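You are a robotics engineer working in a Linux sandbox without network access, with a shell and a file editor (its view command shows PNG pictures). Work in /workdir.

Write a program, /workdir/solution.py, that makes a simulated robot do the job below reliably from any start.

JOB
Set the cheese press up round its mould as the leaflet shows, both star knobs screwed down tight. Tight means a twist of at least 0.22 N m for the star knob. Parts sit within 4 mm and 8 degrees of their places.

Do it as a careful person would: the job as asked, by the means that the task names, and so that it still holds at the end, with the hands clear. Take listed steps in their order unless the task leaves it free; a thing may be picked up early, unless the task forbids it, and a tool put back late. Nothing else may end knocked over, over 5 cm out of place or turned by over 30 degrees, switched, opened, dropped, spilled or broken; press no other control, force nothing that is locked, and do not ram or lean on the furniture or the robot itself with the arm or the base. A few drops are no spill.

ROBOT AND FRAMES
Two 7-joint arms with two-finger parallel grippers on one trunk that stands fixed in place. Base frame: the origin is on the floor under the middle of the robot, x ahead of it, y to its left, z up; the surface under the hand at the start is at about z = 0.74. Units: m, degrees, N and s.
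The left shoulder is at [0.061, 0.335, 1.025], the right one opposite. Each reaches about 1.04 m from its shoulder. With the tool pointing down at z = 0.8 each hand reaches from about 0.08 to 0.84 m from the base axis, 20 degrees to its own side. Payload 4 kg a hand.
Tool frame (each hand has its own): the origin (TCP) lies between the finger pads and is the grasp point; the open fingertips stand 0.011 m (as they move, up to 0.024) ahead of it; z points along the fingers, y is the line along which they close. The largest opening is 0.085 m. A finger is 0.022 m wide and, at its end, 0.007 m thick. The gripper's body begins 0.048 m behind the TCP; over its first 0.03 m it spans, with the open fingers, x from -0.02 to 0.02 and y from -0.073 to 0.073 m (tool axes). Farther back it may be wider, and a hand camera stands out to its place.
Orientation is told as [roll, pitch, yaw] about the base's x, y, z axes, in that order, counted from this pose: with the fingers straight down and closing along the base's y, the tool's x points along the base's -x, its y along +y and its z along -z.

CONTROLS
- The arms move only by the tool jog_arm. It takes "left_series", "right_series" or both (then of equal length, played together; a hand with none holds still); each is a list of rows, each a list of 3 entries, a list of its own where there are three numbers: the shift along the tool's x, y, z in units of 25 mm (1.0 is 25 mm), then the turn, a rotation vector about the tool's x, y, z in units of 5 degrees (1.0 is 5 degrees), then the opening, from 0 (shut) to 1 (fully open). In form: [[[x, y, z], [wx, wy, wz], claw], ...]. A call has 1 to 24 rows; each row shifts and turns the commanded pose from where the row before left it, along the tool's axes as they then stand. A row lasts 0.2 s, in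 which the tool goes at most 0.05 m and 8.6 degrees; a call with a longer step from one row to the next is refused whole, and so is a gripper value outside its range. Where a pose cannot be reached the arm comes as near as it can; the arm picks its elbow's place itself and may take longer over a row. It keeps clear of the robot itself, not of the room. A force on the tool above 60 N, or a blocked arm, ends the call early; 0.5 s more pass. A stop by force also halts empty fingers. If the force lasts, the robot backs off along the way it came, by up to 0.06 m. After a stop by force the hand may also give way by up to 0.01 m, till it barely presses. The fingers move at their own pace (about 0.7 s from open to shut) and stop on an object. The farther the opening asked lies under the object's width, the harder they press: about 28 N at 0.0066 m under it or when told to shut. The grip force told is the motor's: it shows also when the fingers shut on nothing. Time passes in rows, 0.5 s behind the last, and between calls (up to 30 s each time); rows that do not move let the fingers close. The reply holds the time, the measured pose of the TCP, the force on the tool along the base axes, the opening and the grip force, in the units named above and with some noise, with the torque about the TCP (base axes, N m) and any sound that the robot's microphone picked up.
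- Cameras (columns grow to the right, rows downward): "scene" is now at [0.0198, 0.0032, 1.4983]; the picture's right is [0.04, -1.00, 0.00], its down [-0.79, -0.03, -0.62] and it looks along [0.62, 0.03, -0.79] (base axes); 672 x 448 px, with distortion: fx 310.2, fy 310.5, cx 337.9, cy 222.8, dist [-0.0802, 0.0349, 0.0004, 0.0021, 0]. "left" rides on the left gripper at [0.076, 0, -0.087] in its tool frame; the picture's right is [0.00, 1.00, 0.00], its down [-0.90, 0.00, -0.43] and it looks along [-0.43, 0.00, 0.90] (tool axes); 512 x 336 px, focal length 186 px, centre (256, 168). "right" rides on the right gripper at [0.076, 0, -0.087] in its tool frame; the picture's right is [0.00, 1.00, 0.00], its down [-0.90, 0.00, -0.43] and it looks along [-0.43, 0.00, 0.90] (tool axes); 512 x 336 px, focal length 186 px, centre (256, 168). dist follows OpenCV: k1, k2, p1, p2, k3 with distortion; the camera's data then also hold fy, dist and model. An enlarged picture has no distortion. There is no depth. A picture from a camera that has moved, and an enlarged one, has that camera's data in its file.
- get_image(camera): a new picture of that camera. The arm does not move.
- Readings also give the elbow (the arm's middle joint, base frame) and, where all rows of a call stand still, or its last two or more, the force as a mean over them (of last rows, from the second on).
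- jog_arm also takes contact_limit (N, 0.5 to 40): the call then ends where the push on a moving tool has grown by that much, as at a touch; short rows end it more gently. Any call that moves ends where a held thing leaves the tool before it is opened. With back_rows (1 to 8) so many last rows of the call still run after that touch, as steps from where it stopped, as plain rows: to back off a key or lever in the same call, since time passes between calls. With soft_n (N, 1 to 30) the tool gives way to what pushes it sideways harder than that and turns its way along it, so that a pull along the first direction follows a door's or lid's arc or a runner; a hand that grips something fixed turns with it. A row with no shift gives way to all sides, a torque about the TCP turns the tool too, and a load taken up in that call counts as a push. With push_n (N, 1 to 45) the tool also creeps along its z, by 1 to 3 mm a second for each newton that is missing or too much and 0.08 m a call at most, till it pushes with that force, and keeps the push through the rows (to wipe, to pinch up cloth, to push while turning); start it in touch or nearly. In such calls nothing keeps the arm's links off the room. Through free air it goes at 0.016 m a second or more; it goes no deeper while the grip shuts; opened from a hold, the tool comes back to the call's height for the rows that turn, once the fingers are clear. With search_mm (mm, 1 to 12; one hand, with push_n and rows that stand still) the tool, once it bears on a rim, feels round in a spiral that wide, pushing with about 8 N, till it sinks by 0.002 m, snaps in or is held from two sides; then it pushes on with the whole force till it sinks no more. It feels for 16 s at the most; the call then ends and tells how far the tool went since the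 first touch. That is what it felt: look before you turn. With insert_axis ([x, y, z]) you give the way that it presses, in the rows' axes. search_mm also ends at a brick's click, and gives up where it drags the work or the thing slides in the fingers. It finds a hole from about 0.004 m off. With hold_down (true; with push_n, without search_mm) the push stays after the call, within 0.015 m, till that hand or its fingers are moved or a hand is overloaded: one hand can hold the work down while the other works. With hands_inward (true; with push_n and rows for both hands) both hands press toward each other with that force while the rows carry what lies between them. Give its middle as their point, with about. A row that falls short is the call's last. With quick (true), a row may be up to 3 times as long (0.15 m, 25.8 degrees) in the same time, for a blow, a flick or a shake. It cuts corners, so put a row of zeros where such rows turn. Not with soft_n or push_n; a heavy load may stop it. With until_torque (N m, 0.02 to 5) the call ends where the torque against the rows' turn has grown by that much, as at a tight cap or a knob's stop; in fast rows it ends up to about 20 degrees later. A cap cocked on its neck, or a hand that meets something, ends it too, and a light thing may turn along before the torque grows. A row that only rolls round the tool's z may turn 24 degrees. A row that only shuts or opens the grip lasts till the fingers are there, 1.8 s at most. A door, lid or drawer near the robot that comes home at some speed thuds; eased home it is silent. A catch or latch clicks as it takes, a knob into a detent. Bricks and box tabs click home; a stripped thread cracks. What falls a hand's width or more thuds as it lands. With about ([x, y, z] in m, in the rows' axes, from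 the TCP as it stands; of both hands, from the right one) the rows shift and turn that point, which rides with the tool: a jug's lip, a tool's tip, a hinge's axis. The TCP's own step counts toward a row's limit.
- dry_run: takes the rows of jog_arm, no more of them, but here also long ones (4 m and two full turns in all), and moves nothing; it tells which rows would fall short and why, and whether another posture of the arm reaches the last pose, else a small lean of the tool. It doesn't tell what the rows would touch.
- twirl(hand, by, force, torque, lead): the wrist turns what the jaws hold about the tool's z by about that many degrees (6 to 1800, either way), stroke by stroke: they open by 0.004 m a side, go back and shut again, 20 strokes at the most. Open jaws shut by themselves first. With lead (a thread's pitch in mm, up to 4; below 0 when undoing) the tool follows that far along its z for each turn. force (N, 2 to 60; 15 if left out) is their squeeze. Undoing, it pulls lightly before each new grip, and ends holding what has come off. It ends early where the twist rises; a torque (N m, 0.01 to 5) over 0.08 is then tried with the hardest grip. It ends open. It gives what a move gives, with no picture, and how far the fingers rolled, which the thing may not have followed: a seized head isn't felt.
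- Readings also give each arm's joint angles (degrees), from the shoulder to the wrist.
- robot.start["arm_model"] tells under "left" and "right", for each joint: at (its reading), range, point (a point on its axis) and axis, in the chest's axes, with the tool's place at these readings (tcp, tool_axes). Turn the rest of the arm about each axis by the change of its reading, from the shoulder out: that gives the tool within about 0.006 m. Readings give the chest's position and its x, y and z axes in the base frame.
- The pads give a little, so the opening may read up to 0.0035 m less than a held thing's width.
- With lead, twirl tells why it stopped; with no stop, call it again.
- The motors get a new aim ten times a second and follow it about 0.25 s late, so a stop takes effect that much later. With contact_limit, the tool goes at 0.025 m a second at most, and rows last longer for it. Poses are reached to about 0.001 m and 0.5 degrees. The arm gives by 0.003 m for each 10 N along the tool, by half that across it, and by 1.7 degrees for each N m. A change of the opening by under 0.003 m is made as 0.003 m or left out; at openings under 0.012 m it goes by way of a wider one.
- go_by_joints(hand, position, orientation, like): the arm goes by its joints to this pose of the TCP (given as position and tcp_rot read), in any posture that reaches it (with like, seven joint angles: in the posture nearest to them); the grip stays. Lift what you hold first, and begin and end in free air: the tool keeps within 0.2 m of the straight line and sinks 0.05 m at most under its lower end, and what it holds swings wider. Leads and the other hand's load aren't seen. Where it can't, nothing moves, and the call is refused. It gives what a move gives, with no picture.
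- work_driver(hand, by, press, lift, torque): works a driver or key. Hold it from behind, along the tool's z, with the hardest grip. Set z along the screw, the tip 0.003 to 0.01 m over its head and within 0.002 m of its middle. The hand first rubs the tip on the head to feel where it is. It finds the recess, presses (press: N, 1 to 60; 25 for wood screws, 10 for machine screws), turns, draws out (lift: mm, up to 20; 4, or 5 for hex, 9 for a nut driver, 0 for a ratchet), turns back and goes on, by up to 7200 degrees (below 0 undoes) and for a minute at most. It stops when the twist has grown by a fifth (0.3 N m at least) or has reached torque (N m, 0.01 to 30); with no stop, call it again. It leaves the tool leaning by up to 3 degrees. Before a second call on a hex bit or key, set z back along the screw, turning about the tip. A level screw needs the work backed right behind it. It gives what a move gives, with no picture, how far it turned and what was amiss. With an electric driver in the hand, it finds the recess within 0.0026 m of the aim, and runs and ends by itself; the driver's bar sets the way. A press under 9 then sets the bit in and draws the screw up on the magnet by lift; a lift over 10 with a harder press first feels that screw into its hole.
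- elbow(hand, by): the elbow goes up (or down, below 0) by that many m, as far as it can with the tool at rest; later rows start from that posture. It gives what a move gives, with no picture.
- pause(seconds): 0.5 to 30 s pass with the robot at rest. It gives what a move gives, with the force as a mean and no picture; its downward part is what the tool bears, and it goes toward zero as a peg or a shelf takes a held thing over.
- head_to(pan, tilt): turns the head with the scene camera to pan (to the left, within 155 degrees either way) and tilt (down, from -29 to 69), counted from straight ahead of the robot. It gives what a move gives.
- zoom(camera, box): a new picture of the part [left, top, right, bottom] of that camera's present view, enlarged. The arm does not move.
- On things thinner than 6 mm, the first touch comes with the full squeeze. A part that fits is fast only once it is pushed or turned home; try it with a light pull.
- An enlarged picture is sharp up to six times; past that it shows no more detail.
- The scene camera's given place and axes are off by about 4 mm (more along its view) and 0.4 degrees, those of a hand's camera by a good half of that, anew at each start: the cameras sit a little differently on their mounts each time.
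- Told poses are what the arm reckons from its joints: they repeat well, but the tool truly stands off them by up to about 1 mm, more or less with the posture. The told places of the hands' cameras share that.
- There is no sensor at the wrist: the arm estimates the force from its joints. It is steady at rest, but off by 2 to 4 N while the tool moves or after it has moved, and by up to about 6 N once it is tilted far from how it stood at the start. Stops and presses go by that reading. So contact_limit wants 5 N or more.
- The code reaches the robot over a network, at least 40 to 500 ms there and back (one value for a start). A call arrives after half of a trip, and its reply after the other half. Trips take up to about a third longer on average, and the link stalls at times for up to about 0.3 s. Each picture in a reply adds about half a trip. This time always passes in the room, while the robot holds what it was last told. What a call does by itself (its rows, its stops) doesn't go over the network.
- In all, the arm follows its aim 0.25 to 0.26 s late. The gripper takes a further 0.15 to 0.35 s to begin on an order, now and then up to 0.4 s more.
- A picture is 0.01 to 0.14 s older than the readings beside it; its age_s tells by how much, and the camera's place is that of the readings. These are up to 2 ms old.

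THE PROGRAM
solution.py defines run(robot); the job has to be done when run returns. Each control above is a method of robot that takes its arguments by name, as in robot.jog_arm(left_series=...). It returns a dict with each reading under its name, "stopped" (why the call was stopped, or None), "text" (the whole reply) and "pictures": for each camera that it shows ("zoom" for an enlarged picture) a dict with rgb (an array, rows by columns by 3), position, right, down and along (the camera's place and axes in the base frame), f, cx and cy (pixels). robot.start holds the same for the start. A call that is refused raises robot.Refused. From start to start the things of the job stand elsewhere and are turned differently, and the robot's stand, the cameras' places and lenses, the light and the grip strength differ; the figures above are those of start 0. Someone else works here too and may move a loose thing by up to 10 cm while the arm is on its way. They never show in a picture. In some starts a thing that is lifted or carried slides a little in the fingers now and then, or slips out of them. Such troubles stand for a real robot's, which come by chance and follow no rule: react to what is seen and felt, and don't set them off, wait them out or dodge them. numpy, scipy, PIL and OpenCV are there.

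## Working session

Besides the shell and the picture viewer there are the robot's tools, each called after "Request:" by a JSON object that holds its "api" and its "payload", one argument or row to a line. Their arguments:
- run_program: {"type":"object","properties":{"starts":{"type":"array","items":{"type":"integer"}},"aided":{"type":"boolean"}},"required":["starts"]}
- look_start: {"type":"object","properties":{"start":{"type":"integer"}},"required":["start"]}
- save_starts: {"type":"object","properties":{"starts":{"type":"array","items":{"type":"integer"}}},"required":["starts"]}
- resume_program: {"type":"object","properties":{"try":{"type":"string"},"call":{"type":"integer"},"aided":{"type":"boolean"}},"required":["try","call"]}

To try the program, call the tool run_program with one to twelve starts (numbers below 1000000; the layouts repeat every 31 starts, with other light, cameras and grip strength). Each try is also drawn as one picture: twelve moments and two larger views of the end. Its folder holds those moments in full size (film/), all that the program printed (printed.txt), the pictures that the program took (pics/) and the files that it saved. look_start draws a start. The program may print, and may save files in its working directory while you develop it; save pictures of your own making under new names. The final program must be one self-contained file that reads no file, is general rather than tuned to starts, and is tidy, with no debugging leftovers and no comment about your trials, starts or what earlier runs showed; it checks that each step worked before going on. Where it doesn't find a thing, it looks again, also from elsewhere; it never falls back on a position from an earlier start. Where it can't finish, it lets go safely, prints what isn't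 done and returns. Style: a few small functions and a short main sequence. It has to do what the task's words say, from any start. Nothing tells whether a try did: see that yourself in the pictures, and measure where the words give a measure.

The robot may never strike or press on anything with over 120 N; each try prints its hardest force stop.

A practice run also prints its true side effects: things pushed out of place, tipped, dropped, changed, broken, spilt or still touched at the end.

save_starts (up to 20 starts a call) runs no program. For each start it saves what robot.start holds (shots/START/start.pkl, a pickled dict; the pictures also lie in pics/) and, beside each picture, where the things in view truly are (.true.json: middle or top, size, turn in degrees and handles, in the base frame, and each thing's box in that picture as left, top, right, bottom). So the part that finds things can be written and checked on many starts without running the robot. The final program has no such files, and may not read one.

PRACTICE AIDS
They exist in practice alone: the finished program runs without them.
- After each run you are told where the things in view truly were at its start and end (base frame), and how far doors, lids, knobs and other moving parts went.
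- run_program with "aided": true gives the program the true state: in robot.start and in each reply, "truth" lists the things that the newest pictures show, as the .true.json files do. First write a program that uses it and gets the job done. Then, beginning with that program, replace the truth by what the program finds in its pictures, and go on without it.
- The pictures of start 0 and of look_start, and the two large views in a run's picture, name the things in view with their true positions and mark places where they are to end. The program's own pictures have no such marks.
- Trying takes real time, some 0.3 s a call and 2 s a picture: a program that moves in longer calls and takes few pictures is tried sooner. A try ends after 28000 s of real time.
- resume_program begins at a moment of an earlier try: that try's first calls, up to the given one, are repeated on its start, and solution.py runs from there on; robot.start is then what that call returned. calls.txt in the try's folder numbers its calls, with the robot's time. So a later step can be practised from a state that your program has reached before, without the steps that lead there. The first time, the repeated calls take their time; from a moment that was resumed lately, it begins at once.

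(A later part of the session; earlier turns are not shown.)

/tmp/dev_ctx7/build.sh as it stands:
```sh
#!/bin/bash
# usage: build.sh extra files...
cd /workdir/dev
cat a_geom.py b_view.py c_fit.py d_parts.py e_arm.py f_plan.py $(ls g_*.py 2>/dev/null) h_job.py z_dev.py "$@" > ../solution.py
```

```bash
cd /workdir/dev; cat g_find.py; sed -n 1,230p h_job.py
```

```text
# ---------------------------------------------------------------- finding things

def mosaic(robot, camera, lens, f, top):
    """One large view put together from enlarged pieces of the camera's picture, from that slope downward."""
    pieces = [zoom(robot, camera, lens, np.array([x, top + y, 1]), .2) for x, y in product((-.55, 0, .55), (.19, .54))]
    size, centre = (int(1.64 * f), int(.73 * f)), np.array([.82, -top]) * f
    total = np.full((*size[::-1], 4), 1e-6, np.float32)
    for piece in pieces:
        weight = np.outer(*(np.bartlett(n) for n in piece["rgb"].shape[:2]))[..., None]
        scale = f / piece["f"]
        shift = centre - .5 - scale * (np.array([piece["cx"], piece["cy"]]) - .5)
        total += cv2.warpAffine(np.dstack([piece["rgb"] * weight, weight]), np.c_[scale * np.eye(2), shift], size)
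    picture = dict(pieces[0], rgb=(total[..., :3] / total[..., 3:]).astype(np.uint8), f=f, cx=centre[0], cy=centre[1])
    return View(picture, camera_pose(picture), faint=.45)


def grey_on_wood(view, guesses, shifts, rim):
    """The shifted guess whose rim, a function of a margin, best parts grey inside from wood outside."""
    red, _, blue = np.moveaxis(np.log(view.rgb.astype(np.float32) + 8), 2, 0)
    warmth = cv2.GaussianBlur(red - blue, (0, 0), 4)
    values = np.array([[sample(warmth, view.project(apply(pose, rim(margin)), shifts)).mean(1) for pose in guesses]
                       for margin in (7, -7)])
    i, j = np.unravel_index((values[0] - values[1]).argmax(), values.shape[1:])
    return nudged(guesses[i], shifts[j]), values[0, i, j] - values[1, i, j]


def polyline(*corners):
    return np.vstack([np.linspace(a, b, 16) for a, b in zip(corners, corners[1:])])


def find_board(view):
    """The board's pose as this view has it, and how clearly it shows."""
    def rim(margin):
        corners = (1, 1), (1, -1), (-1, -1), (-1, 1), (1, 1)
        return polyline(*(((390 + margin) * x, (150 + margin) * y, 10) for x, y in corners))

    guesses = [frame((610, 0, TABLE)) @ turn(yaw * Z) for yaw in range(80, 101)]
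    pose, contrast = grey_on_wood(view, guesses, grid((180, 240, 0), 4), rim)
    return refine(make_board().shape, pose, [view], stiff(3, .3), (5, 4, 3, 2, 2, 1.5)), contrast


def find_leaflet(view, board):
    def rim(margin):
        return polyline(*(((210 + margin) * x, 0, z) for x, z in ((1, 90), (1, -margin), (-1, -margin), (-1, 90))))

    guesses = [board.pose @ frame((0, -190, 0)) @ turn(yaw * Z) @ turn(20 * X) for yaw in range(-10, 11, 2)]
    return grey_on_wood(view, guesses, grid((60, 180, 0), 4), rim)[0]


def tones(view, board):
    """Each pixel's redness, blueness, brightness and busyness against the board's grey."""
    logs = np.log(view.rgb.astype(np.float32) + 8)
    greys = sample(logs, view.project(apply(board.pose, grid((370, 130, 0), 10) + 10 * Z))[:, None])[:, 0]
    r, g, b = np.moveaxis(logs - np.median(greys[greys.min(1) > 2.5], axis=0), 2, 0)
    return np.dstack([r - g, b - g, g, np.abs(g - cv2.GaussianBlur(g, (0, 0), 2))])


def attitudes(part, pose, tilts):
    """The part turned about its middle by each of the tilts, toward every side that it can lean to."""
    upright, bar = frame(apply(pose, part.height / 2 * Z)) @ turn(heading(pose[:3, 0]) * Z), part.spin == 180
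    spins = sorted(range(-12, 13, 2), key=abs) if bar else {"knob": (0, 20, 40), "spring": (0, 120, 240)}.get(part.name, (0,))
    poses = []
    for tilt, spin in product(tilts, spins):
        for way in range(0, 360, 360 if tilt % 180 == 0 else 180 if bar else 60 if tilt < 20 else 30):
            leaning = turn(way * Z) @ turn(tilt * X) @ turn(-way * Z)
            poses.append(upright @ (turn(spin * Z) @ leaning if bar else leaning @ turn(spin * Z)) @ frame(-part.height / 2 * Z))
    return poses


def set_down(part, pose, view, board):
    """The pose moved along the line of sight until the part is down on the table, the board or a bar's rests."""
    points = apply(pose, part.shape.edges[:, :3])
    under = np.full(len(points), TABLE)
    for z in (BOARD, RESTS) if part.spin == 180 else (BOARD,):
        under[board.distance(points * (1, 1, 0) + (z - 1) * Z) < 0] = z
    sight = apply(pose, part.height / 2 * Z) - view.pose[:3, 3]
    return nudged(pose, sight * (under - points[:, 2]).max() / sight[2])


def likely_places(part, view, board, known, step):
    """The places on the table whose colour may be the part's and that no known part takes up, with their likeness."""
    places = apply(board.pose, grid((550, 242, 0), step) + (0, -42, 10 + min(part.height / 2, 20)))
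    spots = view.project(places)[:, None]
    spread = min(part.width or 28, 28) / 4 * view.scale(view.on_level(view.centre, BOARD))
    free = np.ones(view.rgb.shape[:2], np.uint8)
    for other in known:
        corners = view.project(apply(other.pose, other.shape.edges[:, :3])).clip(-9999, 9999)
        hull = cv2.convexHull(corners.astype(np.int32))
        cv2.polylines(cv2.fillConvexPoly(free, hull, 0), [hull], True, 0, int(2 * spread) + 1)
    likeness = sample(free, spots)[:, 0].astype(float)
    if part.name in TONES:
        seen = sample(cv2.GaussianBlur(tones(view, board), (0, 0), spread), spots)[:, 0]
        likeness *= np.exp(-(((seen - TONES[part.name]) / (.2, .25, .65, .13)) ** 2).sum(1))
    return places[likeness > .12], likeness[likeness > .12]


def sightings(part, view, board, known):
    """The (score, pose) of each likeness of the part in this view."""
    step, bar = max(2, part.radius / 20), part.spin == 180
    places, likeness = likely_places(part, view, board, known, step)
    if len(places) == 0:
        return
    anchor = frame(view.on_level(view.centre, BOARD), board.pose[:3, :3])
    shifts = (places - anchor[:3, 3]) * (1, 1, 0)
    guesses = [anchor @ turn(yaw * Z) for yaw in (range(-90, 90, 5) if bar else (0, 20, 40))]
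    guesses += [set_down(part, pose, view, board) for pose in attitudes(part, anchor, {90} & {*part.tilts})]
    values = matches(part.shape, guesses, [view], shifts, step * .8)
    for i in peaks(values.max(0) + .12 * likeness, shifts, min(part.radius, 30), 4):
        guess = nudged(guesses[values[:, i].argmax()], shifts[i])
        near = grid((75, 18, 0) if bar else (10, 12, 0), 1.5, turn(heading(guess[:3, 0]) * Z)[:3, :3])
        for tilt in (tilt for tilt in part.tilts if tilt <= 90):
            poses = [set_down(part, pose, view, board) for pose in attitudes(part, guess, [tilt])]
            pose, score = locate(part.shape, poses, [view], near, stiff((9, 9, 2), 3), 1.5, 2)
            yield score - min(tilt, 45) / 600 + .4 * likeness[i] + values[:, i].max(), pose


def identify(part, views):
    """The part's pose, whichever way up it rests, and the share of its edges that the close views show."""
    def worth(fit):
        return evidence(part.shape, fit[0], views) - len(hits(part.shape, fit[0], views)) * angle(fit[0][:3, 2], Z) / 4500

    pose = max((locate(part.shape, attitudes(part, part.pose, [tilt]), views, grid((15, 12, 9), 1.5), stiff(10, 8), 1.5, 3)
                for tilt in part.tilts), key=worth)[0]
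    spins = {"knob": range(0, 60, 12), "spring": range(0, 360, 30)}.get(part.name, [0])
    ends = [pose, part.upended(pose)] if 90 in part.tilts and part.name != "spring" else [pose]
    fits = [locate(part.shape, [end @ turn(spin * Z) for spin in spins], views, grid((2, 2, 8), .7, end[:3, :3]),
                   stiff(10, (10, 10, 5)), .8) for end in ends]
    note("  ends", [(round(float(angle(f[0][:3, 2], Z))), round(float(f[1]), 2), round(float(worth(f)))) for f in fits])  #DEV
    return max(fits, key=worth)


# ---------------------------------------------------------------- the bench

@dataclass
class Step:
    """The part goes at x along the host, z above the base's underside, through a mouth at that height."""
    part: Part
    host: Part
    x: float
    z: float
    mouth: float
    reached: bool = False

    def seat(self, base):
        x, y, _ = apply(self.host.pose, self.x * X)
        return frame((x, y, base.pose[2, 3] + self.z)) @ turn(heading(base.pose[:3, 0]) * Z)


class Bench:
    """The robot and all that it knows of the things on the table. Blanks are places where a part was sought in vain."""

    def __init__(self, robot):
        self.robot = robot
        self.arms = [Arm(robot, "left", 1), Arm(robot, "right", -1)]
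        self.board, self.leaflet, self.base = make_board(), make_leaflet(), make_base()
        base, tray, mould, follower = self.base, make_tray(), make_mould(), make_follower()
        pale, rods = make_bar("pale bar", 14, 4.37), (ROD_X, -ROD_X)
        self.steps = [Step(tray, base, 0, 20, 25),
                      Step(mould, tray, 0, 24.8, 28.5),
                      Step(follower, mould, 0, 54.3, 74.8),
                      Step(make_pusher(), follower, 0, 62.5, 86.3),
                      Step(pale, base, 0, 96.5, ROD_TOP),
                      *(Step(make_cup(), base, x, 110.5, ROD_TOP) for x in rods),
                      *(Step(make_spring(), base, x, 114.5, ROD_TOP) for x in rods),
                      Step(make_pin(), pale, 0, 100.5, 110.5),
                      Step(make_bar("dark bar", 12, 5), base, 0, 144.5, ROD_TOP),
                      *(Step(make_knob(), base, x, KNOB_SEAT + PITCH * TURNS, ROD_TOP) for x in rods)]
        self.things = [self.board, self.leaflet, base, *(step.part for step in self.steps)]
        self.seated, self.blanks, self.working, self.head_fix = [], [], None, np.eye(4)

    def others(self, *skipped):
        return [thing for thing in self.things if thing.pose is not None and thing not in skipped]

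    def loose(self):
        return [step.part for step in self.steps if step.part not in self.seated]

    def use(self, arm):
        """Send the arm that worked last out of the way, unless it is this one."""
        if self.working not in (arm, None):
            travel(self.working, parked(self.working), self.others(self.working.load))
        self.working = arm
        self.arms.sort(key=lambda other: other is not arm)

    def shift(self, things, change):
        for thing in things:
            thing.pose = change @ thing.pose

    def shift_base(self, pose):
        self.shift([self.base, *self.seated], pose @ inv(self.base.pose))

    def look(self, part, point=None, radius=None):
        """The working hand's close view of the part, or of a point in its axes."""
        point = part.middle if point is None else apply(part.pose, point)
        return self.working.look(point, radius or part.radius * .8 + 22).past(self.others(part, self.board), part)

    def look_at_base(self):
        return self.look(self.base, 30 * Z, 130)


def parked(arm):
    return hand_pose((300, 600 * arm.side, 1050), (0, 0, 0), -60 * arm.side)


def level(pose, z):
    return frame((*pose[:2, 3], z)) @ turn(heading(pose[:3, 0]) * Z)


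def persist(bench, action, failure):
    """Call the action with the number of the attempt until it gets through."""
    bench.blanks = []
    for arm in bench.arms:
        arm.shunned = []
    for attempt in range(9):
        try:
            return action(attempt)
        except Trouble as trouble:
            print(f"Trying again: {trouble}.")
            note("TROUBLE", trouble)  #DEV
            bench.arms[0].shunned.append(bench.arms[0].pose)
    raise Trouble(failure)


# ---------------------------------------------------------------- looking

def overview(bench):
    """What the head sees, with both arms out of its way."""
    bench.use(None)
    view = mosaic(bench.robot, "scene", bench.robot.start["pictures"]["scene"], 1100, -.32)
    view.pose = bench.head_fix @ view.pose
    return view


def side_views(bench):
    """What the hands see from high over their ends of the board."""
    for arm, along in product(list(bench.arms), (330, 90)):
        bench.use(arm)
        over = apply(bench.board.pose, (along * arm.side, 40, 330))
        travel(arm, within_reach(arm, hand_pose(over, (0, 0, 0), 90 * arm.side)), bench.others())
        view = mosaic(bench.robot, arm.name, arm.lens, 550, -.66)
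        view.pose = arm.pose @ arm.mount
        yield view


def best_sighting(bench, part, views, known):
    """The part's likeliest pose in these views, or None."""
    def worth(sighting):
        middle = apply(sighting[1], part.height / 2 * Z)
        return sighting[0] - sum(.3 for name, blank in bench.blanks if name == part.name and np.linalg.norm(middle - blank) < 20)

    found = [sighting for view in views for sighting in sightings(part, view, bench.board, known)]
    if found: note("  survey", part.name, [(round(float(worth(f)), 2), apply(f[1], part.height / 2 * Z).round().tolist(), round(float(angle(f[1][:3, 2], Z)))) for f in [max(found, key=worth)]])  #DEV
    return max(found, key=worth)[1] if found else None


def survey(bench, views, names, known):
    """Find the loose parts with these names; of two alike, the left one is used first."""
    known = [bench.leaflet, *bench.seated, *known]
    for name in names:
        parts = [part for part in bench.loose() if part.name == name]
        for part in parts:
            part.pose = best_sighting(bench, part, views, known)
            known += [part] * (part.pose is not None)
        poses = sorted((part.pose for part in parts if part.pose is not None), key=lambda pose: -pose[1, 3])
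        for part, pose in zip_longest(parts, poses):
            part.pose = pose
    dev_shot("survey", views, [(thing.shape, thing.pose) for thing in bench.others()], 1)  #DEV


def go_round(bench, part, count):
    """Bring the nearer hand to one viewpoint after another round the part, and yield the number of each."""
    arm = min(bench.arms, key=lambda arm: np.linalg.norm(part.middle - arm.shoulder) - 60 * (arm is bench.working))
    bench.use(arm)
    number = 0
    for number, pose in enumerate(viewpoints(arm, part, bench.others(part), count, 75), 1):
        travel(arm, pose, bench.others())
        yield number
    if not number:
        raise Trouble(f"the {part.name} is out of reach")


def follow_base(bench, views, reach=8, pivot=None, swings=(0, -3, 3, -6, 6)):
    """Find the base, and all that is on it, near where it was; gives the angle by which it has turned clockwise."""
    base, before = bench.base, bench.base.pose
    guesses = [swung(before, base.middle if pivot is None else pivot, by) for by in swings]
    pose, _ = locate(base.shape, guesses, views, grid((reach, reach, 0), 1), stiff((5, 5, .02), (.01, .01, 1)), tries=4)
    bench.shift_base(level(pose, BOARD))
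    note("  base", hits(base.shape, pose, views).mean(), difference(pose, before))  #DEV
    dev_shot("base", views, [(base.shape, pose)])  #DEV
    if hits(base.shape, pose, views).mean() < .24:
        bench.shift_base(before)
        raise Trouble("the base is not where it was")
    return -difference(pose, before)[5]


def measure_base(bench):
    follow_base(bench, [bench.look_at_base() for _ in go_round(bench, bench.base, 2)], 20)


def sight_base(bench, view):
    pose = best_sighting(bench, bench.base, [view], [bench.leaflet])
    if pose is None:
        raise Trouble("the base is not to be seen")
    return level(pose, BOARD)


def bedded(pose):
    """The pose set exactly flat on the table, the board or the board's rests, if it nearly is."""
    for z in (TABLE, BOARD, RESTS):
        if abs(pose[2, 3] - z) < 2.5 and angle(pose[:3, 2], Z) < 2.5:
            return level(pose, z)
    return pose


def inspect(bench, part):
    """Measure a part from close by, from two sides, or more if in doubt. A part on the press is measured with the base."""
    if part.pose is None:
        raise Trouble(f"the {part.name} is not to be seen")
    on_press = (np.abs(apply(inv(bench.base.pose), part.middle))[:2] < (100, 45)).all()
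    views, wide, score = [], [], 0
    for number in go_round(bench, part, 4):
        views.append(bench.look(part))
        wide += [bench.look_at_base()] if on_press else []
        if number > 1:
            pose, score = identify(part, views)
            if score < .2 or score > .4 and (number > 2 or angle(pose[:3, 2], Z) < 45):
                break
    if len(views) == 1:
        pose, score = identify(part, views)
    note("inspect", part.name, score, len(views), pose[:3, 3], angle(pose[:3, 2], Z), apply(pose, part.height / 2 * Z) - part.middle)  #DEV
    dev_shot("see " + part.name, views, [(part.shape, pose)])  #DEV
    if on_press:
        follow_base(bench, wide)
    if score < .33:
        bench.blanks.append((part.name, part.middle))
        part.pose = None
        raise Trouble(f"the {part.name} is not where it was expected")
    part.pose = bedded(pose)
    for other in bench.loose():
        if other in bench.others(part) and np.linalg.norm(other.middle - part.middle) < 14:
            other.pose = None


def unfold(arm, attempt):
    """Bring the arm into its working posture, and make sure of its camera."""
    calibrated = arm.calibrate()
    arm.move(nudged(arm.aim, (0, 50 * arm.side * (attempt > 0), max(1080 - arm.aim[2, 3], 0))))
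    arm.call("go_by_joints", hand=arm.name, position=[.3, .6 * arm.side, 1.05], orientation=[0, 0, 90 * arm.side],
             like=[-40, 35, -35, 95, 20, 60, 90])
    if not (calibrated or arm.calibrate()):
        raise Trouble(f"the {arm.name} camera does not show its fingers")


def find_all(bench, attempt):
    """Find the board and the base, set the head's view true by them, and find the parts."""
    bench.robot.head_to(pan=(0, 6, -6)[attempt % 3], tilt=50 - 4 * (attempt // 3))
    bench.head_fix = np.eye(4)
    view = overview(bench)
    seen, contrast = find_board(view)
    if contrast < .15:
```

```bash
cd /workdir/dev; sed -n 231,620p h_job.py
```

```text
        raise Trouble("the parts board is not to be seen")
    bench.board.pose = level(seen, TABLE)
    raw, view.pose = view.pose, bench.board.pose @ inv(seen) @ view.pose
    bench.leaflet.pose = find_leaflet(view, bench.board)
    bench.base.pose = sighted = sight_base(bench, view)
    measure_base(bench)
    bench.shift([view, bench.board, bench.leaflet], frame((bench.base.pose - sighted)[:3, 3]))
    bench.head_fix = view.pose @ inv(raw)
    note("board", contrast, bench.board.pose[:3, 3], heading(bench.board.pose[:3, 0]), bench.leaflet.pose[:3, 3], bench.base.pose[:3, 3])  #DEV
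    survey(bench, [view], TONES, [make_plate(bench.base.pose)])


def find_again(bench, step, attempt):
    """After a trouble, find the base anew, and look for the part by turns on its seat and all over the table."""
    part = step.part
    if step.reached and part.pose is None:
        part.pose = step.seat(bench.base)
    try:
        measure_base(bench)
    except Trouble:
        bench.shift_base(sight_base(bench, overview(bench)))
        measure_base(bench)
    if not (step.reached and attempt % 2):
        survey(bench, [overview(bench)], TONES, [make_plate(bench.base.pose)])
        if part.pose is None or bench.blanks and attempt % 4 in (0, 3):
            survey(bench, list(side_views(bench)), [part.name], [])


# ---------------------------------------------------------------- carrying

def take(bench, arm, part, tool):
    bench.use(arm)
    arm.width = opened(part)
    travel(arm, backed_off(tool, 35), bench.others())
    view = bench.look(part)
    pose, score = locate(part.shape, [part.pose], [view], grid((3, 3, 0), .7), stiff(1, .5))
    note("check", part.name, score, difference(pose, part.pose))  #DEV
    dev_shot("check " + part.name, [view], [(part.shape, pose)])  #DEV
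    if score < .22:
        part.pose = None
        raise Trouble(f"the {part.name} is no longer there")
    if not arm.move(tool, step=5, contact_limit=8):
        raise Trouble(f"the fingers met something beside the {part.name}")
    arm.grip(part.width - 8)
    note("grip", part.name, arm.opening, arm.force, difference(arm.pose, tool))  #DEV
    if not max(part.width - 4, 1.2) < arm.opening < part.width + 5:
        raise Trouble(f"the fingers missed the {part.name}")
    arm.load, arm.hold, arm.source = part, inv(tool) @ part.pose, tool
    rise_clear(arm, bench.others(part))


def measure_load(arm, doubt):
    """Find how the part sits between the fingers: as it was taken, slid along the upright and tipped, or anyhow.
    One view tells little of depth, so the freer fits have to suit it better, unless the others are in doubt."""
    def fit(tips, reach, spreads, axes):
        guesses = [held @ turn((x, y, 0)) for x, y in product(droops, tips)]
        return locate(shape, guesses, views, grid(reach, .6, axes), stiff(*spreads, axes), .8)[0]

    part, pinch = arm.load, frame((fingertip(arm.load.width) - 7) * Z)
    part.pose = arm.pose @ arm.hold
    spots = [(part.middle, part.radius + 9)]
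    if part.spin == 180:
        spots = [(apply(part.pose, (x, 0, 10)), 32) for x in (0, 80 * np.sign(arm.hold[0, 0]))]
    views = [arm.look(*spot) for spot in spots]
    held, shape = views[0].tool @ pinch, part.shape.placed(inv(pinch) @ arm.hold)
    sight, upright = ((held @ turn(by * Y))[:3, :3] for by in (-38, heading(-held[2, [2, 0]])))
    droops, play, tips = (0, -2, 2, 4) if part.name == "tray" else (0,), 2 * (part.name == "tray"), (0, -4, 4, -8, 8, -13, 13, -18, 18)
    poses = [fit((0,), (2, play, 0), ((1, play + .05, .03), (play + .2, 2 if part.spin == 180 else .3 + play / 3, .5)), sight),
             fit(tips, (0, play, 16), ((.04, play + .1, 1), (play + .7, 2, .7)), upright),
             fit(tips, (8, play, 12), ((1, play + .1, .5), (play + .7, 2, .7)), upright)]
    count = max(len(hits(shape, pose, views)) for pose in poses)
    worths = [evidence(shape, pose, views) / count + .24 for pose in poses]
    pose = poses[np.argmax(worths - np.array([0, .07, .25]) * (not doubt))]
    note("held", part.name, ["steady", "SLID", "ANY"][[p is pose for p in poses].index(True)], [(round(float(s), 2), difference(inv(held) @ p, np.eye(4)).round(1).tolist()) for p, s in zip(poses, worths)], arm.opening)  #DEV
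    dev_shot("held " + part.name, views, [(shape, pose)])  #DEV
    dev_hold(arm, pinch)  #DEV
    if hits(shape, pose, views).mean() < .27:
        raise Trouble(f"the {part.name} has shifted in the fingers")
    arm.hold = inv(views[0].tool) @ pose @ inv(pinch) @ arm.hold
    part.pose = views[0].tool @ arm.hold


def measure_seat(bench, step):
    """Find the place that the held part is to go to."""
    host, views = step.host, [bench.look_at_base()]
    if step.mouth == ROD_TOP:
        near = ROD_X * np.sign(apply(inv(host.pose) @ bench.working.pose, 76 * X)[0])
        views.append(bench.look(host, (step.x or near, 0, ROD_TOP - 10), 26))
    follow_base(bench, views)
    if host is not bench.base:
        views = [bench.look(host, min(host.height, 20) * Z, max(1.3 * step.part.radius, 36))]
        pose, score = locate(host.shape, [host.pose], views, grid((3, 3, 0), .6), stiff((2, 2, .02), .01))
        note("host", host.name, score, difference(pose, host.pose), apply(inv(bench.base.pose), pose[:3, 3]))  #DEV
        dev_shot("host " + host.name, views, [(host.shape, pose)])  #DEV
        host.pose = pose if score > .3 else host.pose
    return step.seat(bench.base)


def aimed(arm, tool, seat):
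    """The tool pose near this one that puts the load exactly on the seat."""
    held = tool @ arm.hold
    tool = turn(unit(np.cross(held[:3, 2], seat[:3, 2])) * angle(held[:3, 2], seat[:3, 2])) @ tool
    if arm.load.spin == 180:
        tool = turn(((heading(seat[:3, 0]) - heading((tool @ arm.hold)[:3, 0]) + 90) % 180 - 90) * Z) @ tool
    return nudged(tool, seat[:3, 3] - (tool @ arm.hold)[:3, 3])


def lower(arm, goal, mouth):
    """Lower the load through a mouth that lies so far above the goal; gives the height where it was stopped."""
    arm.move(raised(goal, mouth + 20), raised(goal, mouth + 4), step=12)
    note("above", difference(arm.pose, raised(goal, mouth + 4)))  #DEV
    heights = [mouth + 3]
    while heights[-1] > 0:
        heights.append(heights[-1] - (1 if heights[-1] > mouth - 6 else 1.3 if heights[-1] < 12 else 4))
    f0 = arm.force  #DEV
    arm.follow([raised(goal, height) for height in heights], contact_limit=6)
    note("lowered", difference(arm.pose, goal), f0, arm.force, arm.moment)  #DEV
    return arm.pose[2, 3] - goal[2, 3]


def feel_in(arm, goal):
    """Feel round for the opening that the load stands on; gives the height that is left."""
    arm.follow([arm.aim] * 2, push_n=6, search_mm=3, insert_axis=(-arm.pose[2, :3]).tolist())
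    note("felt", difference(arm.pose, goal), arm.force, arm.moment)  #DEV
    return arm.pose[2, 3] - goal[2, 3]


def put(bench, arm, step, tool):
    part, mouth = step.part, step.mouth - step.z
    hover = raised(tool, mouth + 28)
    if step.mouth > 70:
        hover = nudged(hover, -35 * X if part.spin == 180 else -15 * unit(tool[:3, 0] * (1, 1, 0)))
    for attempt in range(3):
        travel(arm, hover, bench.others(part))
        step.reached = True
        measure_load(arm, attempt == 2)
        goal = aimed(arm, tool, measure_seat(bench, step))
        height = lower(arm, goal, mouth)
        if height > 3 and (attempt or height < mouth - 12):
            height = feel_in(arm, goal)
        if -9 < height < 3:
            return let_go(arm)
        rise_clear(arm, bench.others(part))
    raise Trouble(f"the {part.name} does not go in")


def draw_off(arm):
    clear = backed_off(arm.aim, 25)
    arm.follow(arm.route([arm.aim, clear], 6) + arm.route([clear, raised(clear, 25)], 13) + [raised(clear, 25)] * 2)


def let_go(arm):
    part, arm.load = arm.load, None
    part.pose = arm.pose @ arm.hold
    arm.grip(opened(part))
    draw_off(arm)


def lay_down(bench, arm, tool):
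    """Set the load down at that tool pose, or where it touches before."""
    rise_clear(arm, bench.others(arm.load))
    travel(arm, raised(tool, 35), bench.others(arm.load))
    if arm.move(raised(tool, 8), step=4, contact_limit=6):
        arm.move(tool, step=1.3, contact_limit=6)
    note("laid", difference(arm.pose, tool), arm.force)  #DEV
    let_go(arm)


def free_hand(bench):
    """Put back whatever the working hand holds, and draw it clear."""
    arm = bench.working
    if arm and arm.load:
        lay_down(bench, arm, arm.source)
    elif arm:
        arm.grip(max(arm.opening, arm.width) + 8)
        rise_clear(arm, bench.others())


def drag(bench, arm, part, tool, shift):
    """Press shut fingers on the part and draw it along."""
    bench.use(arm)
    arm.width = 0
    travel(arm, raised(tool, 30), bench.others())
    arm.move(raised(tool, 1), step=5, contact_limit=8)
    arm.follow([arm.aim] * 6 + arm.route([arm.aim, nudged(arm.aim, shift)], 2.5), push_n=12)
    note("dragged", difference(arm.pose, tool), arm.force)  #DEV
    part.pose = nudged(part.pose, .7 * shift)
    draw_off(arm)


def make_handier(bench, part):
    """Turn the part over, or draw it out of a tight place, so that it can be taken better."""
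    others = bench.others(part)
    places = resting_places(bench.arms, part, bench.board, others)
    if plan := 90 in part.tilts and plan_carry(bench.arms, part, side_pinches(part), places, 45, others):
        arm, part.pose, taking, putting = plan
        take(bench, arm, part, taking)
        lay_down(bench, arm, putting)
    elif plan := plan_drag(bench.arms, part, others):
        drag(bench, plan[0], part, *plan[1:])
    else:
        raise Trouble(f"no way was found to take the {part.name}")
    inspect(bench, part)


def carry(bench, step):
    part = step.part
    for _ in range(4):
        seats = [(0, step.seat(bench.base))]
        if plan := plan_carry(bench.arms, part, part.grips, seats, step.mouth - step.z + 30, bench.others(part)):
            arm, part.pose, taking, putting = plan
            take(bench, arm, part, taking)
            return put(bench, arm, step, putting)
        make_handier(bench, part)
    raise Trouble(f"no way was found to carry the {part.name}")


def in_place(bench, step):
    """Whether the part is seen on its seat. What is on the rods may sit high or low while the pale bar is tipped."""
    inspect(bench, step.part)
    pose = step.part.pose = max(step.part.twins(), key=lambda pose: pose[2, 2])
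    offset = pose[:3, 3] - step.seat(bench.base)[:3, 3]
    if np.linalg.norm(offset) < 40: note("placed", step.part.name, offset, angle(pose[:3, 2], Z))  #DEV
    aside, above = (6, 9.5) if step.x else (3.8, 3.8)
    return np.linalg.norm(offset[:2]) < aside and -15 < offset[2] < above and angle(pose[:3, 2], Z) < 8


def assemble(bench, step):
    """Bring the part to its place, and see that it sits there."""
    def action(attempt):
        if attempt:
            free_hand(bench)
            find_again(bench, step, attempt)
        if not in_place(bench, step):
            carry(bench, step)
            if not in_place(bench, step):
                raise Trouble(f"the {part.name} does not sit right")

    part = step.part
    persist(bench, action, f"the {part.name} could not be put in its place")
    part.pose = level(part.pose, BOARD + step.z)
    bench.seated.append(part)


# ---------------------------------------------------------------- screwing down

def screwed(pose, pivot, by):
    return raised(swung(pose, pivot, by), -PITCH * by / 360)


class Screwing:
    """A hand at a knob, which it turns stroke by stroke. The angle is the hand's, within the arc open to it.
    The step's height follows the knob down its rod."""

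    def __init__(self, bench, step):
        self.bench, self.step, self.knob, self.angle = bench, step, step.part, 0
        self.arm, first, self.arc = plan_strokes(bench.arms, self.knob, step.z - KNOB_SEAT, bench.others(self.knob))
        self.first = nudged(first, -self.knob.pose[:3, 3])
        bench.use(self.arm)
        self.arm.width = opened(self.knob)
        travel(self.arm, backed_off(self.pose(0), 30), bench.others())
        self.look(0)
        if not self.arm.move(backed_off(self.pose(0), 25), self.pose(0), step=5, contact_limit=8):
            raise Trouble("the fingers met something beside the knob")

    def pose(self, angle):
        return nudged(turn(-angle * Z) @ self.first, self.knob.pose[:3, 3])

    def look(self, turned):
        """Find base and knob after the hand has turned so far; gives the angles by which they have gone along."""
        bench, knob = self.bench, self.knob
        self.step.z -= PITCH * turned / 360
        dragged = follow_base(bench, [bench.look_at_base()], 9, knob.middle, (0, -3, 3, 6, 9, 12, 15, 18))
        views, expected = [bench.look(knob, radius=32)], turned - dragged
        guesses = [screwed(knob.pose, knob.middle, expected + by) for by in range(-30, 30, 10)]
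        pose, score = locate(knob.shape, guesses, views, grid((3, 3, 2), .8), stiff(2, (.05, .05, 10)), tries=3)
        went = expected + (30 - expected - difference(pose, knob.pose)[5]) % 60 - 30
        note("  knob", score, went, difference(pose, screwed(knob.pose, knob.middle, went))[:3], self.step.z + PITCH * (turned - went) / 360)  #DEV
        dev_shot("knob", views, [(knob.shape, pose)])  #DEV
        if score < .3:
            raise Trouble("the knob is not where it was")
        seen = pose[2, 3] - BOARD
        self.step.z = np.clip(self.step.z + PITCH * (turned - went) / 360, seen - 2.5, seen + 1.8)
        knob.pose = level(pose, BOARD + self.step.z)
        return dragged, went

    def stroke(self, by, step):
        """Grip, turn and let go; gives how far the hand, the base and the knob went, and whether the twist ended it."""
        arm, knob = self.arm, self.knob
        start = self.angle if self.angle + by <= self.arc else 0
        arm.raise_elbow()
        if not arm.follow([self.pose(a) for a in spaced(self.angle, start, 8)] + [self.pose(start)]):
            raise Trouble("the hand could not turn back")
        arm.grip(0)
        if not -4 < arm.opening - knob.width < 4:
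            raise Trouble("the fingers missed the knob")
        by, gripped = min(by, self.arc), self.pose(start)
        stopped = not arm.follow([screwed(gripped, knob.middle, a) for a in spaced(0, by, step)[1:]], until_torque=.55)
        turned = by / 2 - difference(arm.pose, swung(gripped, knob.middle, by / 2))[5]
        note("turned", turned, stopped, difference(arm.pose, screwed(gripped, knob.middle, turned))[:3], arm.force, arm.moment[2], arm.opening)  #DEV
        self.angle = start + turned
        arm.grip(opened(knob))
        return turned, *self.look(turned), stopped

    def run_down(self):
        """Turn the knob briskly until it is just over the bar, or resists."""
        for _ in range(90):
            left = (self.step.z - KNOB_SEAT) / PITCH * 360 - 15
            if left < 20:
                return
            turned, dragged, went, stopped = self.stroke(left, 8)
            if abs(turned - went) > 22 or dragged > 4 or stopped and went < 6:
                return
        raise Trouble("the knob does not run down")

    def tighten(self):
        """Turn on in short strokes until the knob stands fast while the fingers slip on it, the twist stops
        the hand, or the whole press turns along; gives how far the knob went."""
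        total = resisted = went = 0
        while resisted < 40:
            turned, dragged, went, stopped = self.stroke(14 if went > 4 else 8, 2)
            total += went
            resisted = 40 if dragged > 4 else 0 if went > 4 else resisted + (20 if stopped else max(turned, 1))
            if total > 1200:
                raise Trouble("the knob does not tighten")
        if self.step.z > KNOB_SEAT + 2:
            raise Trouble("the knob sticks above the bar")
        return total


def screw_down(bench, attempt):
    """Run the first knob down to the bar, so that the bar stays level, and tighten both by turns until neither gives."""
    first, second = bench.steps[-2:]
    if attempt:
        free_hand(bench)
        for step in (first, second):
            bench.seated = [part for part in bench.seated if part is not step.part]
            assemble(bench, step)
    hand = Screwing(bench, first)
    hand.run_down()
    draw_off(hand.arm)
    for visit, step in enumerate([second, first] * 3):
        hand = Screwing(bench, step)
        hand.run_down()
        went = hand.tighten()
        draw_off(hand.arm)
        note("TIGHT", visit, went)  #DEV
        if visit and went < 10:
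            return
    raise Trouble("the knobs do not stay tight")


# ---------------------------------------------------------------- the job

def withdraw(bench, attempt):
    free_hand(bench)
    bench.use(None)


def set_up_press(bench):
    for arm in bench.arms:
        persist(bench, partial(unfold, arm), f"the {arm.name} arm could not be made ready")
    persist(bench, partial(find_all, bench), "the press was not found")
    save_state(bench, "ready")  #DEV
    for step in bench.steps:
        assemble(bench, step)
        save_state(bench, step.part.name)  #DEV
    persist(bench, partial(screw_down, bench), "the knobs could not be tightened")


def run(robot):
    robot = Counted(robot)  #DEV
    bench = Bench(robot)
    try:
        set_up_press(bench)
        print("The press is set up and both knobs are tight.")
        note("DONE")  #DEV
    except Trouble as trouble:
        missing = ", ".join(part.name for part in bench.loose()) or "none"
        print(f"Not done: {trouble}. The knobs are not tight. Parts not in place: {missing}.")
        note("FAILED", trouble)  #DEV
    with suppress(Trouble):
        persist(bench, partial(withdraw, bench), "the hands are not clear")
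    print("real", time.time() - DEV["t0"], "cpu", time.process_time())  #DEV
```

```bash
cd /workdir/dev; cat z_dev.py y_aided.py | head -130; ./build.sh y_aided.py; python3 undef.py; cat lg.sh; cp -r /workdir/dev /tmp/dev_ctx8; df -h /workdir | tail -1; du -sh /workdir/runs
```

```text
import pickle, time  #DEV
DEV = dict(t0=time.time(), n=0, sim=0, shots=[], truth=None, verbose=False)
np.set_printoptions(precision=2, suppress=True, linewidth=170)


def fmt(x):
    if isinstance(x, (float, np.floating)): return f"{x:.2f}"
    if isinstance(x, tuple): return "(" + " ".join(fmt(y) for y in x) + ")"
    return str(x)


def note(*a):
    line = f"[{DEV['sim']:.0f} r{time.time() - DEV['t0']:.0f} c{time.process_time():.0f}] " + " ".join(fmt(x) for x in a)
    open("log.txt", "a").write(line + "\n")


def dev_call(arm, control, arguments, reply):
    DEV["sim"] = reply["time_s"]
    DEV["text"] = reply["text"]
    DEV["joints"] = np.array(reply[arm.name + "_joint angles"])
    open("joints.txt", "a").write(f"{DEV['sim']:.0f} {arm.name} {control} {DEV['joints'].round().astype(int).tolist()} el {(np.array(reply[arm.name + '_elbow']) * 1000).round().astype(int).tolist()} at {arm.pose[:3, 3].round().astype(int).tolist()} tw {arm.twist(arm.pose):.0f} lean {angle(arm.pose[:3, 2], -Z):.0f}\n")
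    extra = [l for l in reply["text"].split("\n") if "sound" in l or "crack" in l or "thud" in l or "click" in l]
    if extra: note("  SOUND", extra)
    if reply["stopped"]: note("  STOP", arm.name, control, reply["stopped"][:95], arm.pose[:3, 3], arm.force)
    elif DEV["verbose"]: note("  ", arm.name, control, arm.pose[:3, 3], arm.force, arm.moment, arm.opening)


def dev_shot(tag, views, fits, k=2):
    """fits: list of (shape, pose)"""
    for view in views:
        im = cv2.resize(view.rgb, None, fx=k, fy=k, interpolation=cv2.INTER_CUBIC)
        for (shape, pose), col in zip(fits, [(0, 255, 0), (255, 0, 255), (0, 255, 255), (255, 255, 0)] * 9):
            for u in view.outline(shape, pose)[1]:
                cv2.circle(im, tuple(np.round((u + .5) * k - .5).astype(int).tolist()), 1, col, -1)
        DEV["n"] += 1
        cv2.imwrite(f"v{DEV['n']:03d}_{tag.replace(' ', '_')}.jpg", im[:, :, ::-1], [cv2.IMWRITE_JPEG_QUALITY, 88])
        with open("views.pkl", "ab") as f:
            pickle.dump(dict(n=DEV["n"], tag=tag, png=cv2.imencode(".png", view.rgb)[1], f=view.f, cx=view.centre[0] + .5, cy=view.centre[1] + .5,
                             pose=view.pose, tool=getattr(view, "tool", None), fits=[p for _, p in fits], opening=getattr(view, "opening", None)), f)


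def dev_truth(bench, arm):
    T = bench.robot.get_image(camera=arm.name).get("truth") if bench.robot.start.get("truth") else []
    note("   truth", [(t["name"][-4:], t["centre"], t["yaw"], t.get("tilt")) for t in T if "knob" in t["name"] and t["centre"][2] > .85 or "base" in t["name"]])


def dev_hold(arm, pinch):
    open("holds.txt", "a").write(repr((DEV["n"], arm.load.name, arm.hold.tolist())) + "\n")


NAMES = {"base": "cheese press base", "tray": "whey tray", "mould": "filled cheese mould", "follower": "blue follower disc", "pusher block": "pusher block",
         "pale bar": "pale pressure bar", "pin": "red gauge pin", "spring cup": "spring cup", "spring": "steel spring", "dark bar": "dark top bar",
         "knob": "star knob", "board": "grey parts board", "leaflet": "cheese press leaflet"}


def truth_survey(bench, truth):
    truth = sorted(truth, key=lambda t: -t["centre"][1])
    for part in bench.things:
        t = next((t for t in truth if t["name"] == NAMES[part.name]), None)
        if t is None and part.name == "leaflet":
            part.pose = bench.board.pose @ frame((0, -185, 0)) @ turn(20 * X); continue
        truth.remove(t)
        yaw = t["yaw"] + 180 if part.spin == 180 or part.name == "leaflet" else t["yaw"]
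        c = np.array(t["centre"]) * 1000
        part.pose = frame((c[0], c[1], c[2] - t["size"][2] * 500)) @ turn(yaw * Z)
        if part.name == "leaflet":
            part.pose = part.pose @ frame((0, 96, 0)) @ turn(20 * X)


def state(bench):
    return dict(poses=[None if t.pose is None else t.pose.tolist() for t in bench.things], seated=[bench.things.index(p) for p in bench.seated],
                arms=[dict(mount=a.mount.tolist(), width=a.width, off=a.lens_offset.tolist(), lens={k: float(a.lens[k]) for k in ("f", "cx", "cy")},
                           load=a.load and bench.things.index(a.load), hold=None if a.hold is None else a.hold.tolist()) for a in sorted(bench.arms, key=lambda a: a.name)],
                zs=[float(s.z) for s in bench.steps], working=bench.working and bench.working.name, sim=DEV["sim"], head_fix=bench.head_fix.tolist(),
                scene={k: float(bench.robot.start["pictures"]["scene"][k]) for k in ("f", "cx", "cy")})


class Counted:
    """Counts calls so that a saved state knows where to resume."""
    def __init__(self, robot, first=0):
        self.robot, self.start, self.Refused, self.n, self.last_move = robot, robot.start, robot.Refused, first, first
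    def __getattr__(self, name):
        def call(**k):
            self.n += 1
            if name not in ("zoom", "get_image", "dry_run"): self.last_move = self.n
            return getattr(self.robot, name)(**k)
        return call


def save_state(bench, tag):
    open("states.txt", "a").write(repr(dict(state(bench), tag=tag, call=bench.robot.last_move)) + "\n")


def resumed(robot, st):
    robot = Counted(robot, st.get("call", 0))
    pics = {n: dict(a["lens"], rgb=np.zeros((336, 512, 3), np.uint8), right=X, down=Y, along=Z, position=Z) for n, a in zip(("left", "right"), st["arms"])}
    pics["scene"] = dict(st.get("scene") or {}, rgb=np.zeros((448, 672, 3), np.uint8))
    robot.start = dict(robot.start, pictures=pics)
    bench = Bench(robot)
    for t, p in zip(bench.things, st["poses"]): t.pose = None if p is None else np.array(p)
    bench.seated = [bench.things[i] for i in st["seated"]]
    for arm, a in zip(bench.arms, st["arms"]):
        arm.mount, arm.width, arm.lens_offset = np.array(a["mount"]), a["width"], np.array(a["off"])
        arm.load = a["load"] and bench.things[a["load"]]; arm.hold = None if a["hold"] is None else np.array(a["hold"])
    bench.working = next((a for a in bench.arms if a.name == st["working"]), None)
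    bench.head_fix = np.array(st["head_fix"])
    for s, z in zip(bench.steps, st.get("zs", [])): s.z = z
    return bench


def aided_bench(robot):
    robot = Counted(robot)
    bench = Bench(robot)
    for arm in bench.arms: unfold(arm, 0)
    T = robot.get_image(camera="scene")["truth"]
    T = list(T) + [t for t in robot.start["truth"] if not any(u["name"] == t["name"] and np.allclose(u["centre"], t["centre"], atol=.005) for u in T)]
    truth_survey(bench, T)
    return bench
unused {'dev_truth', 'aided_bench', 'resumed', 'run'}
#!/bin/bash
# lg.sh run : the essentials of each log
for d in /workdir/runs/$1*; do echo "== $(basename $d): $(grep -c . $d/log.txt) lines; $(tail -1 $d/log.txt | cut -c1-80)"; grep -E "TROUBLE|FAILED|STOP|SOUND|OFF|TIGHT|felt|strokes" $d/log.txt | grep -v "torque grew" | sed -E 's/^\[([0-9]+) r[0-9]+ c[0-9]+\] +/\1 /; s/  +/ /g; s/jog_arm stopped in//; s/\((left|right) hand\)//; s/the force on the tool changed by as much as was asked; the comma?n?/contact/' | cut -c1-170; done
/dev/vda        252G  4.7G   77G   6% /
3.1G	/workdir/runs
```

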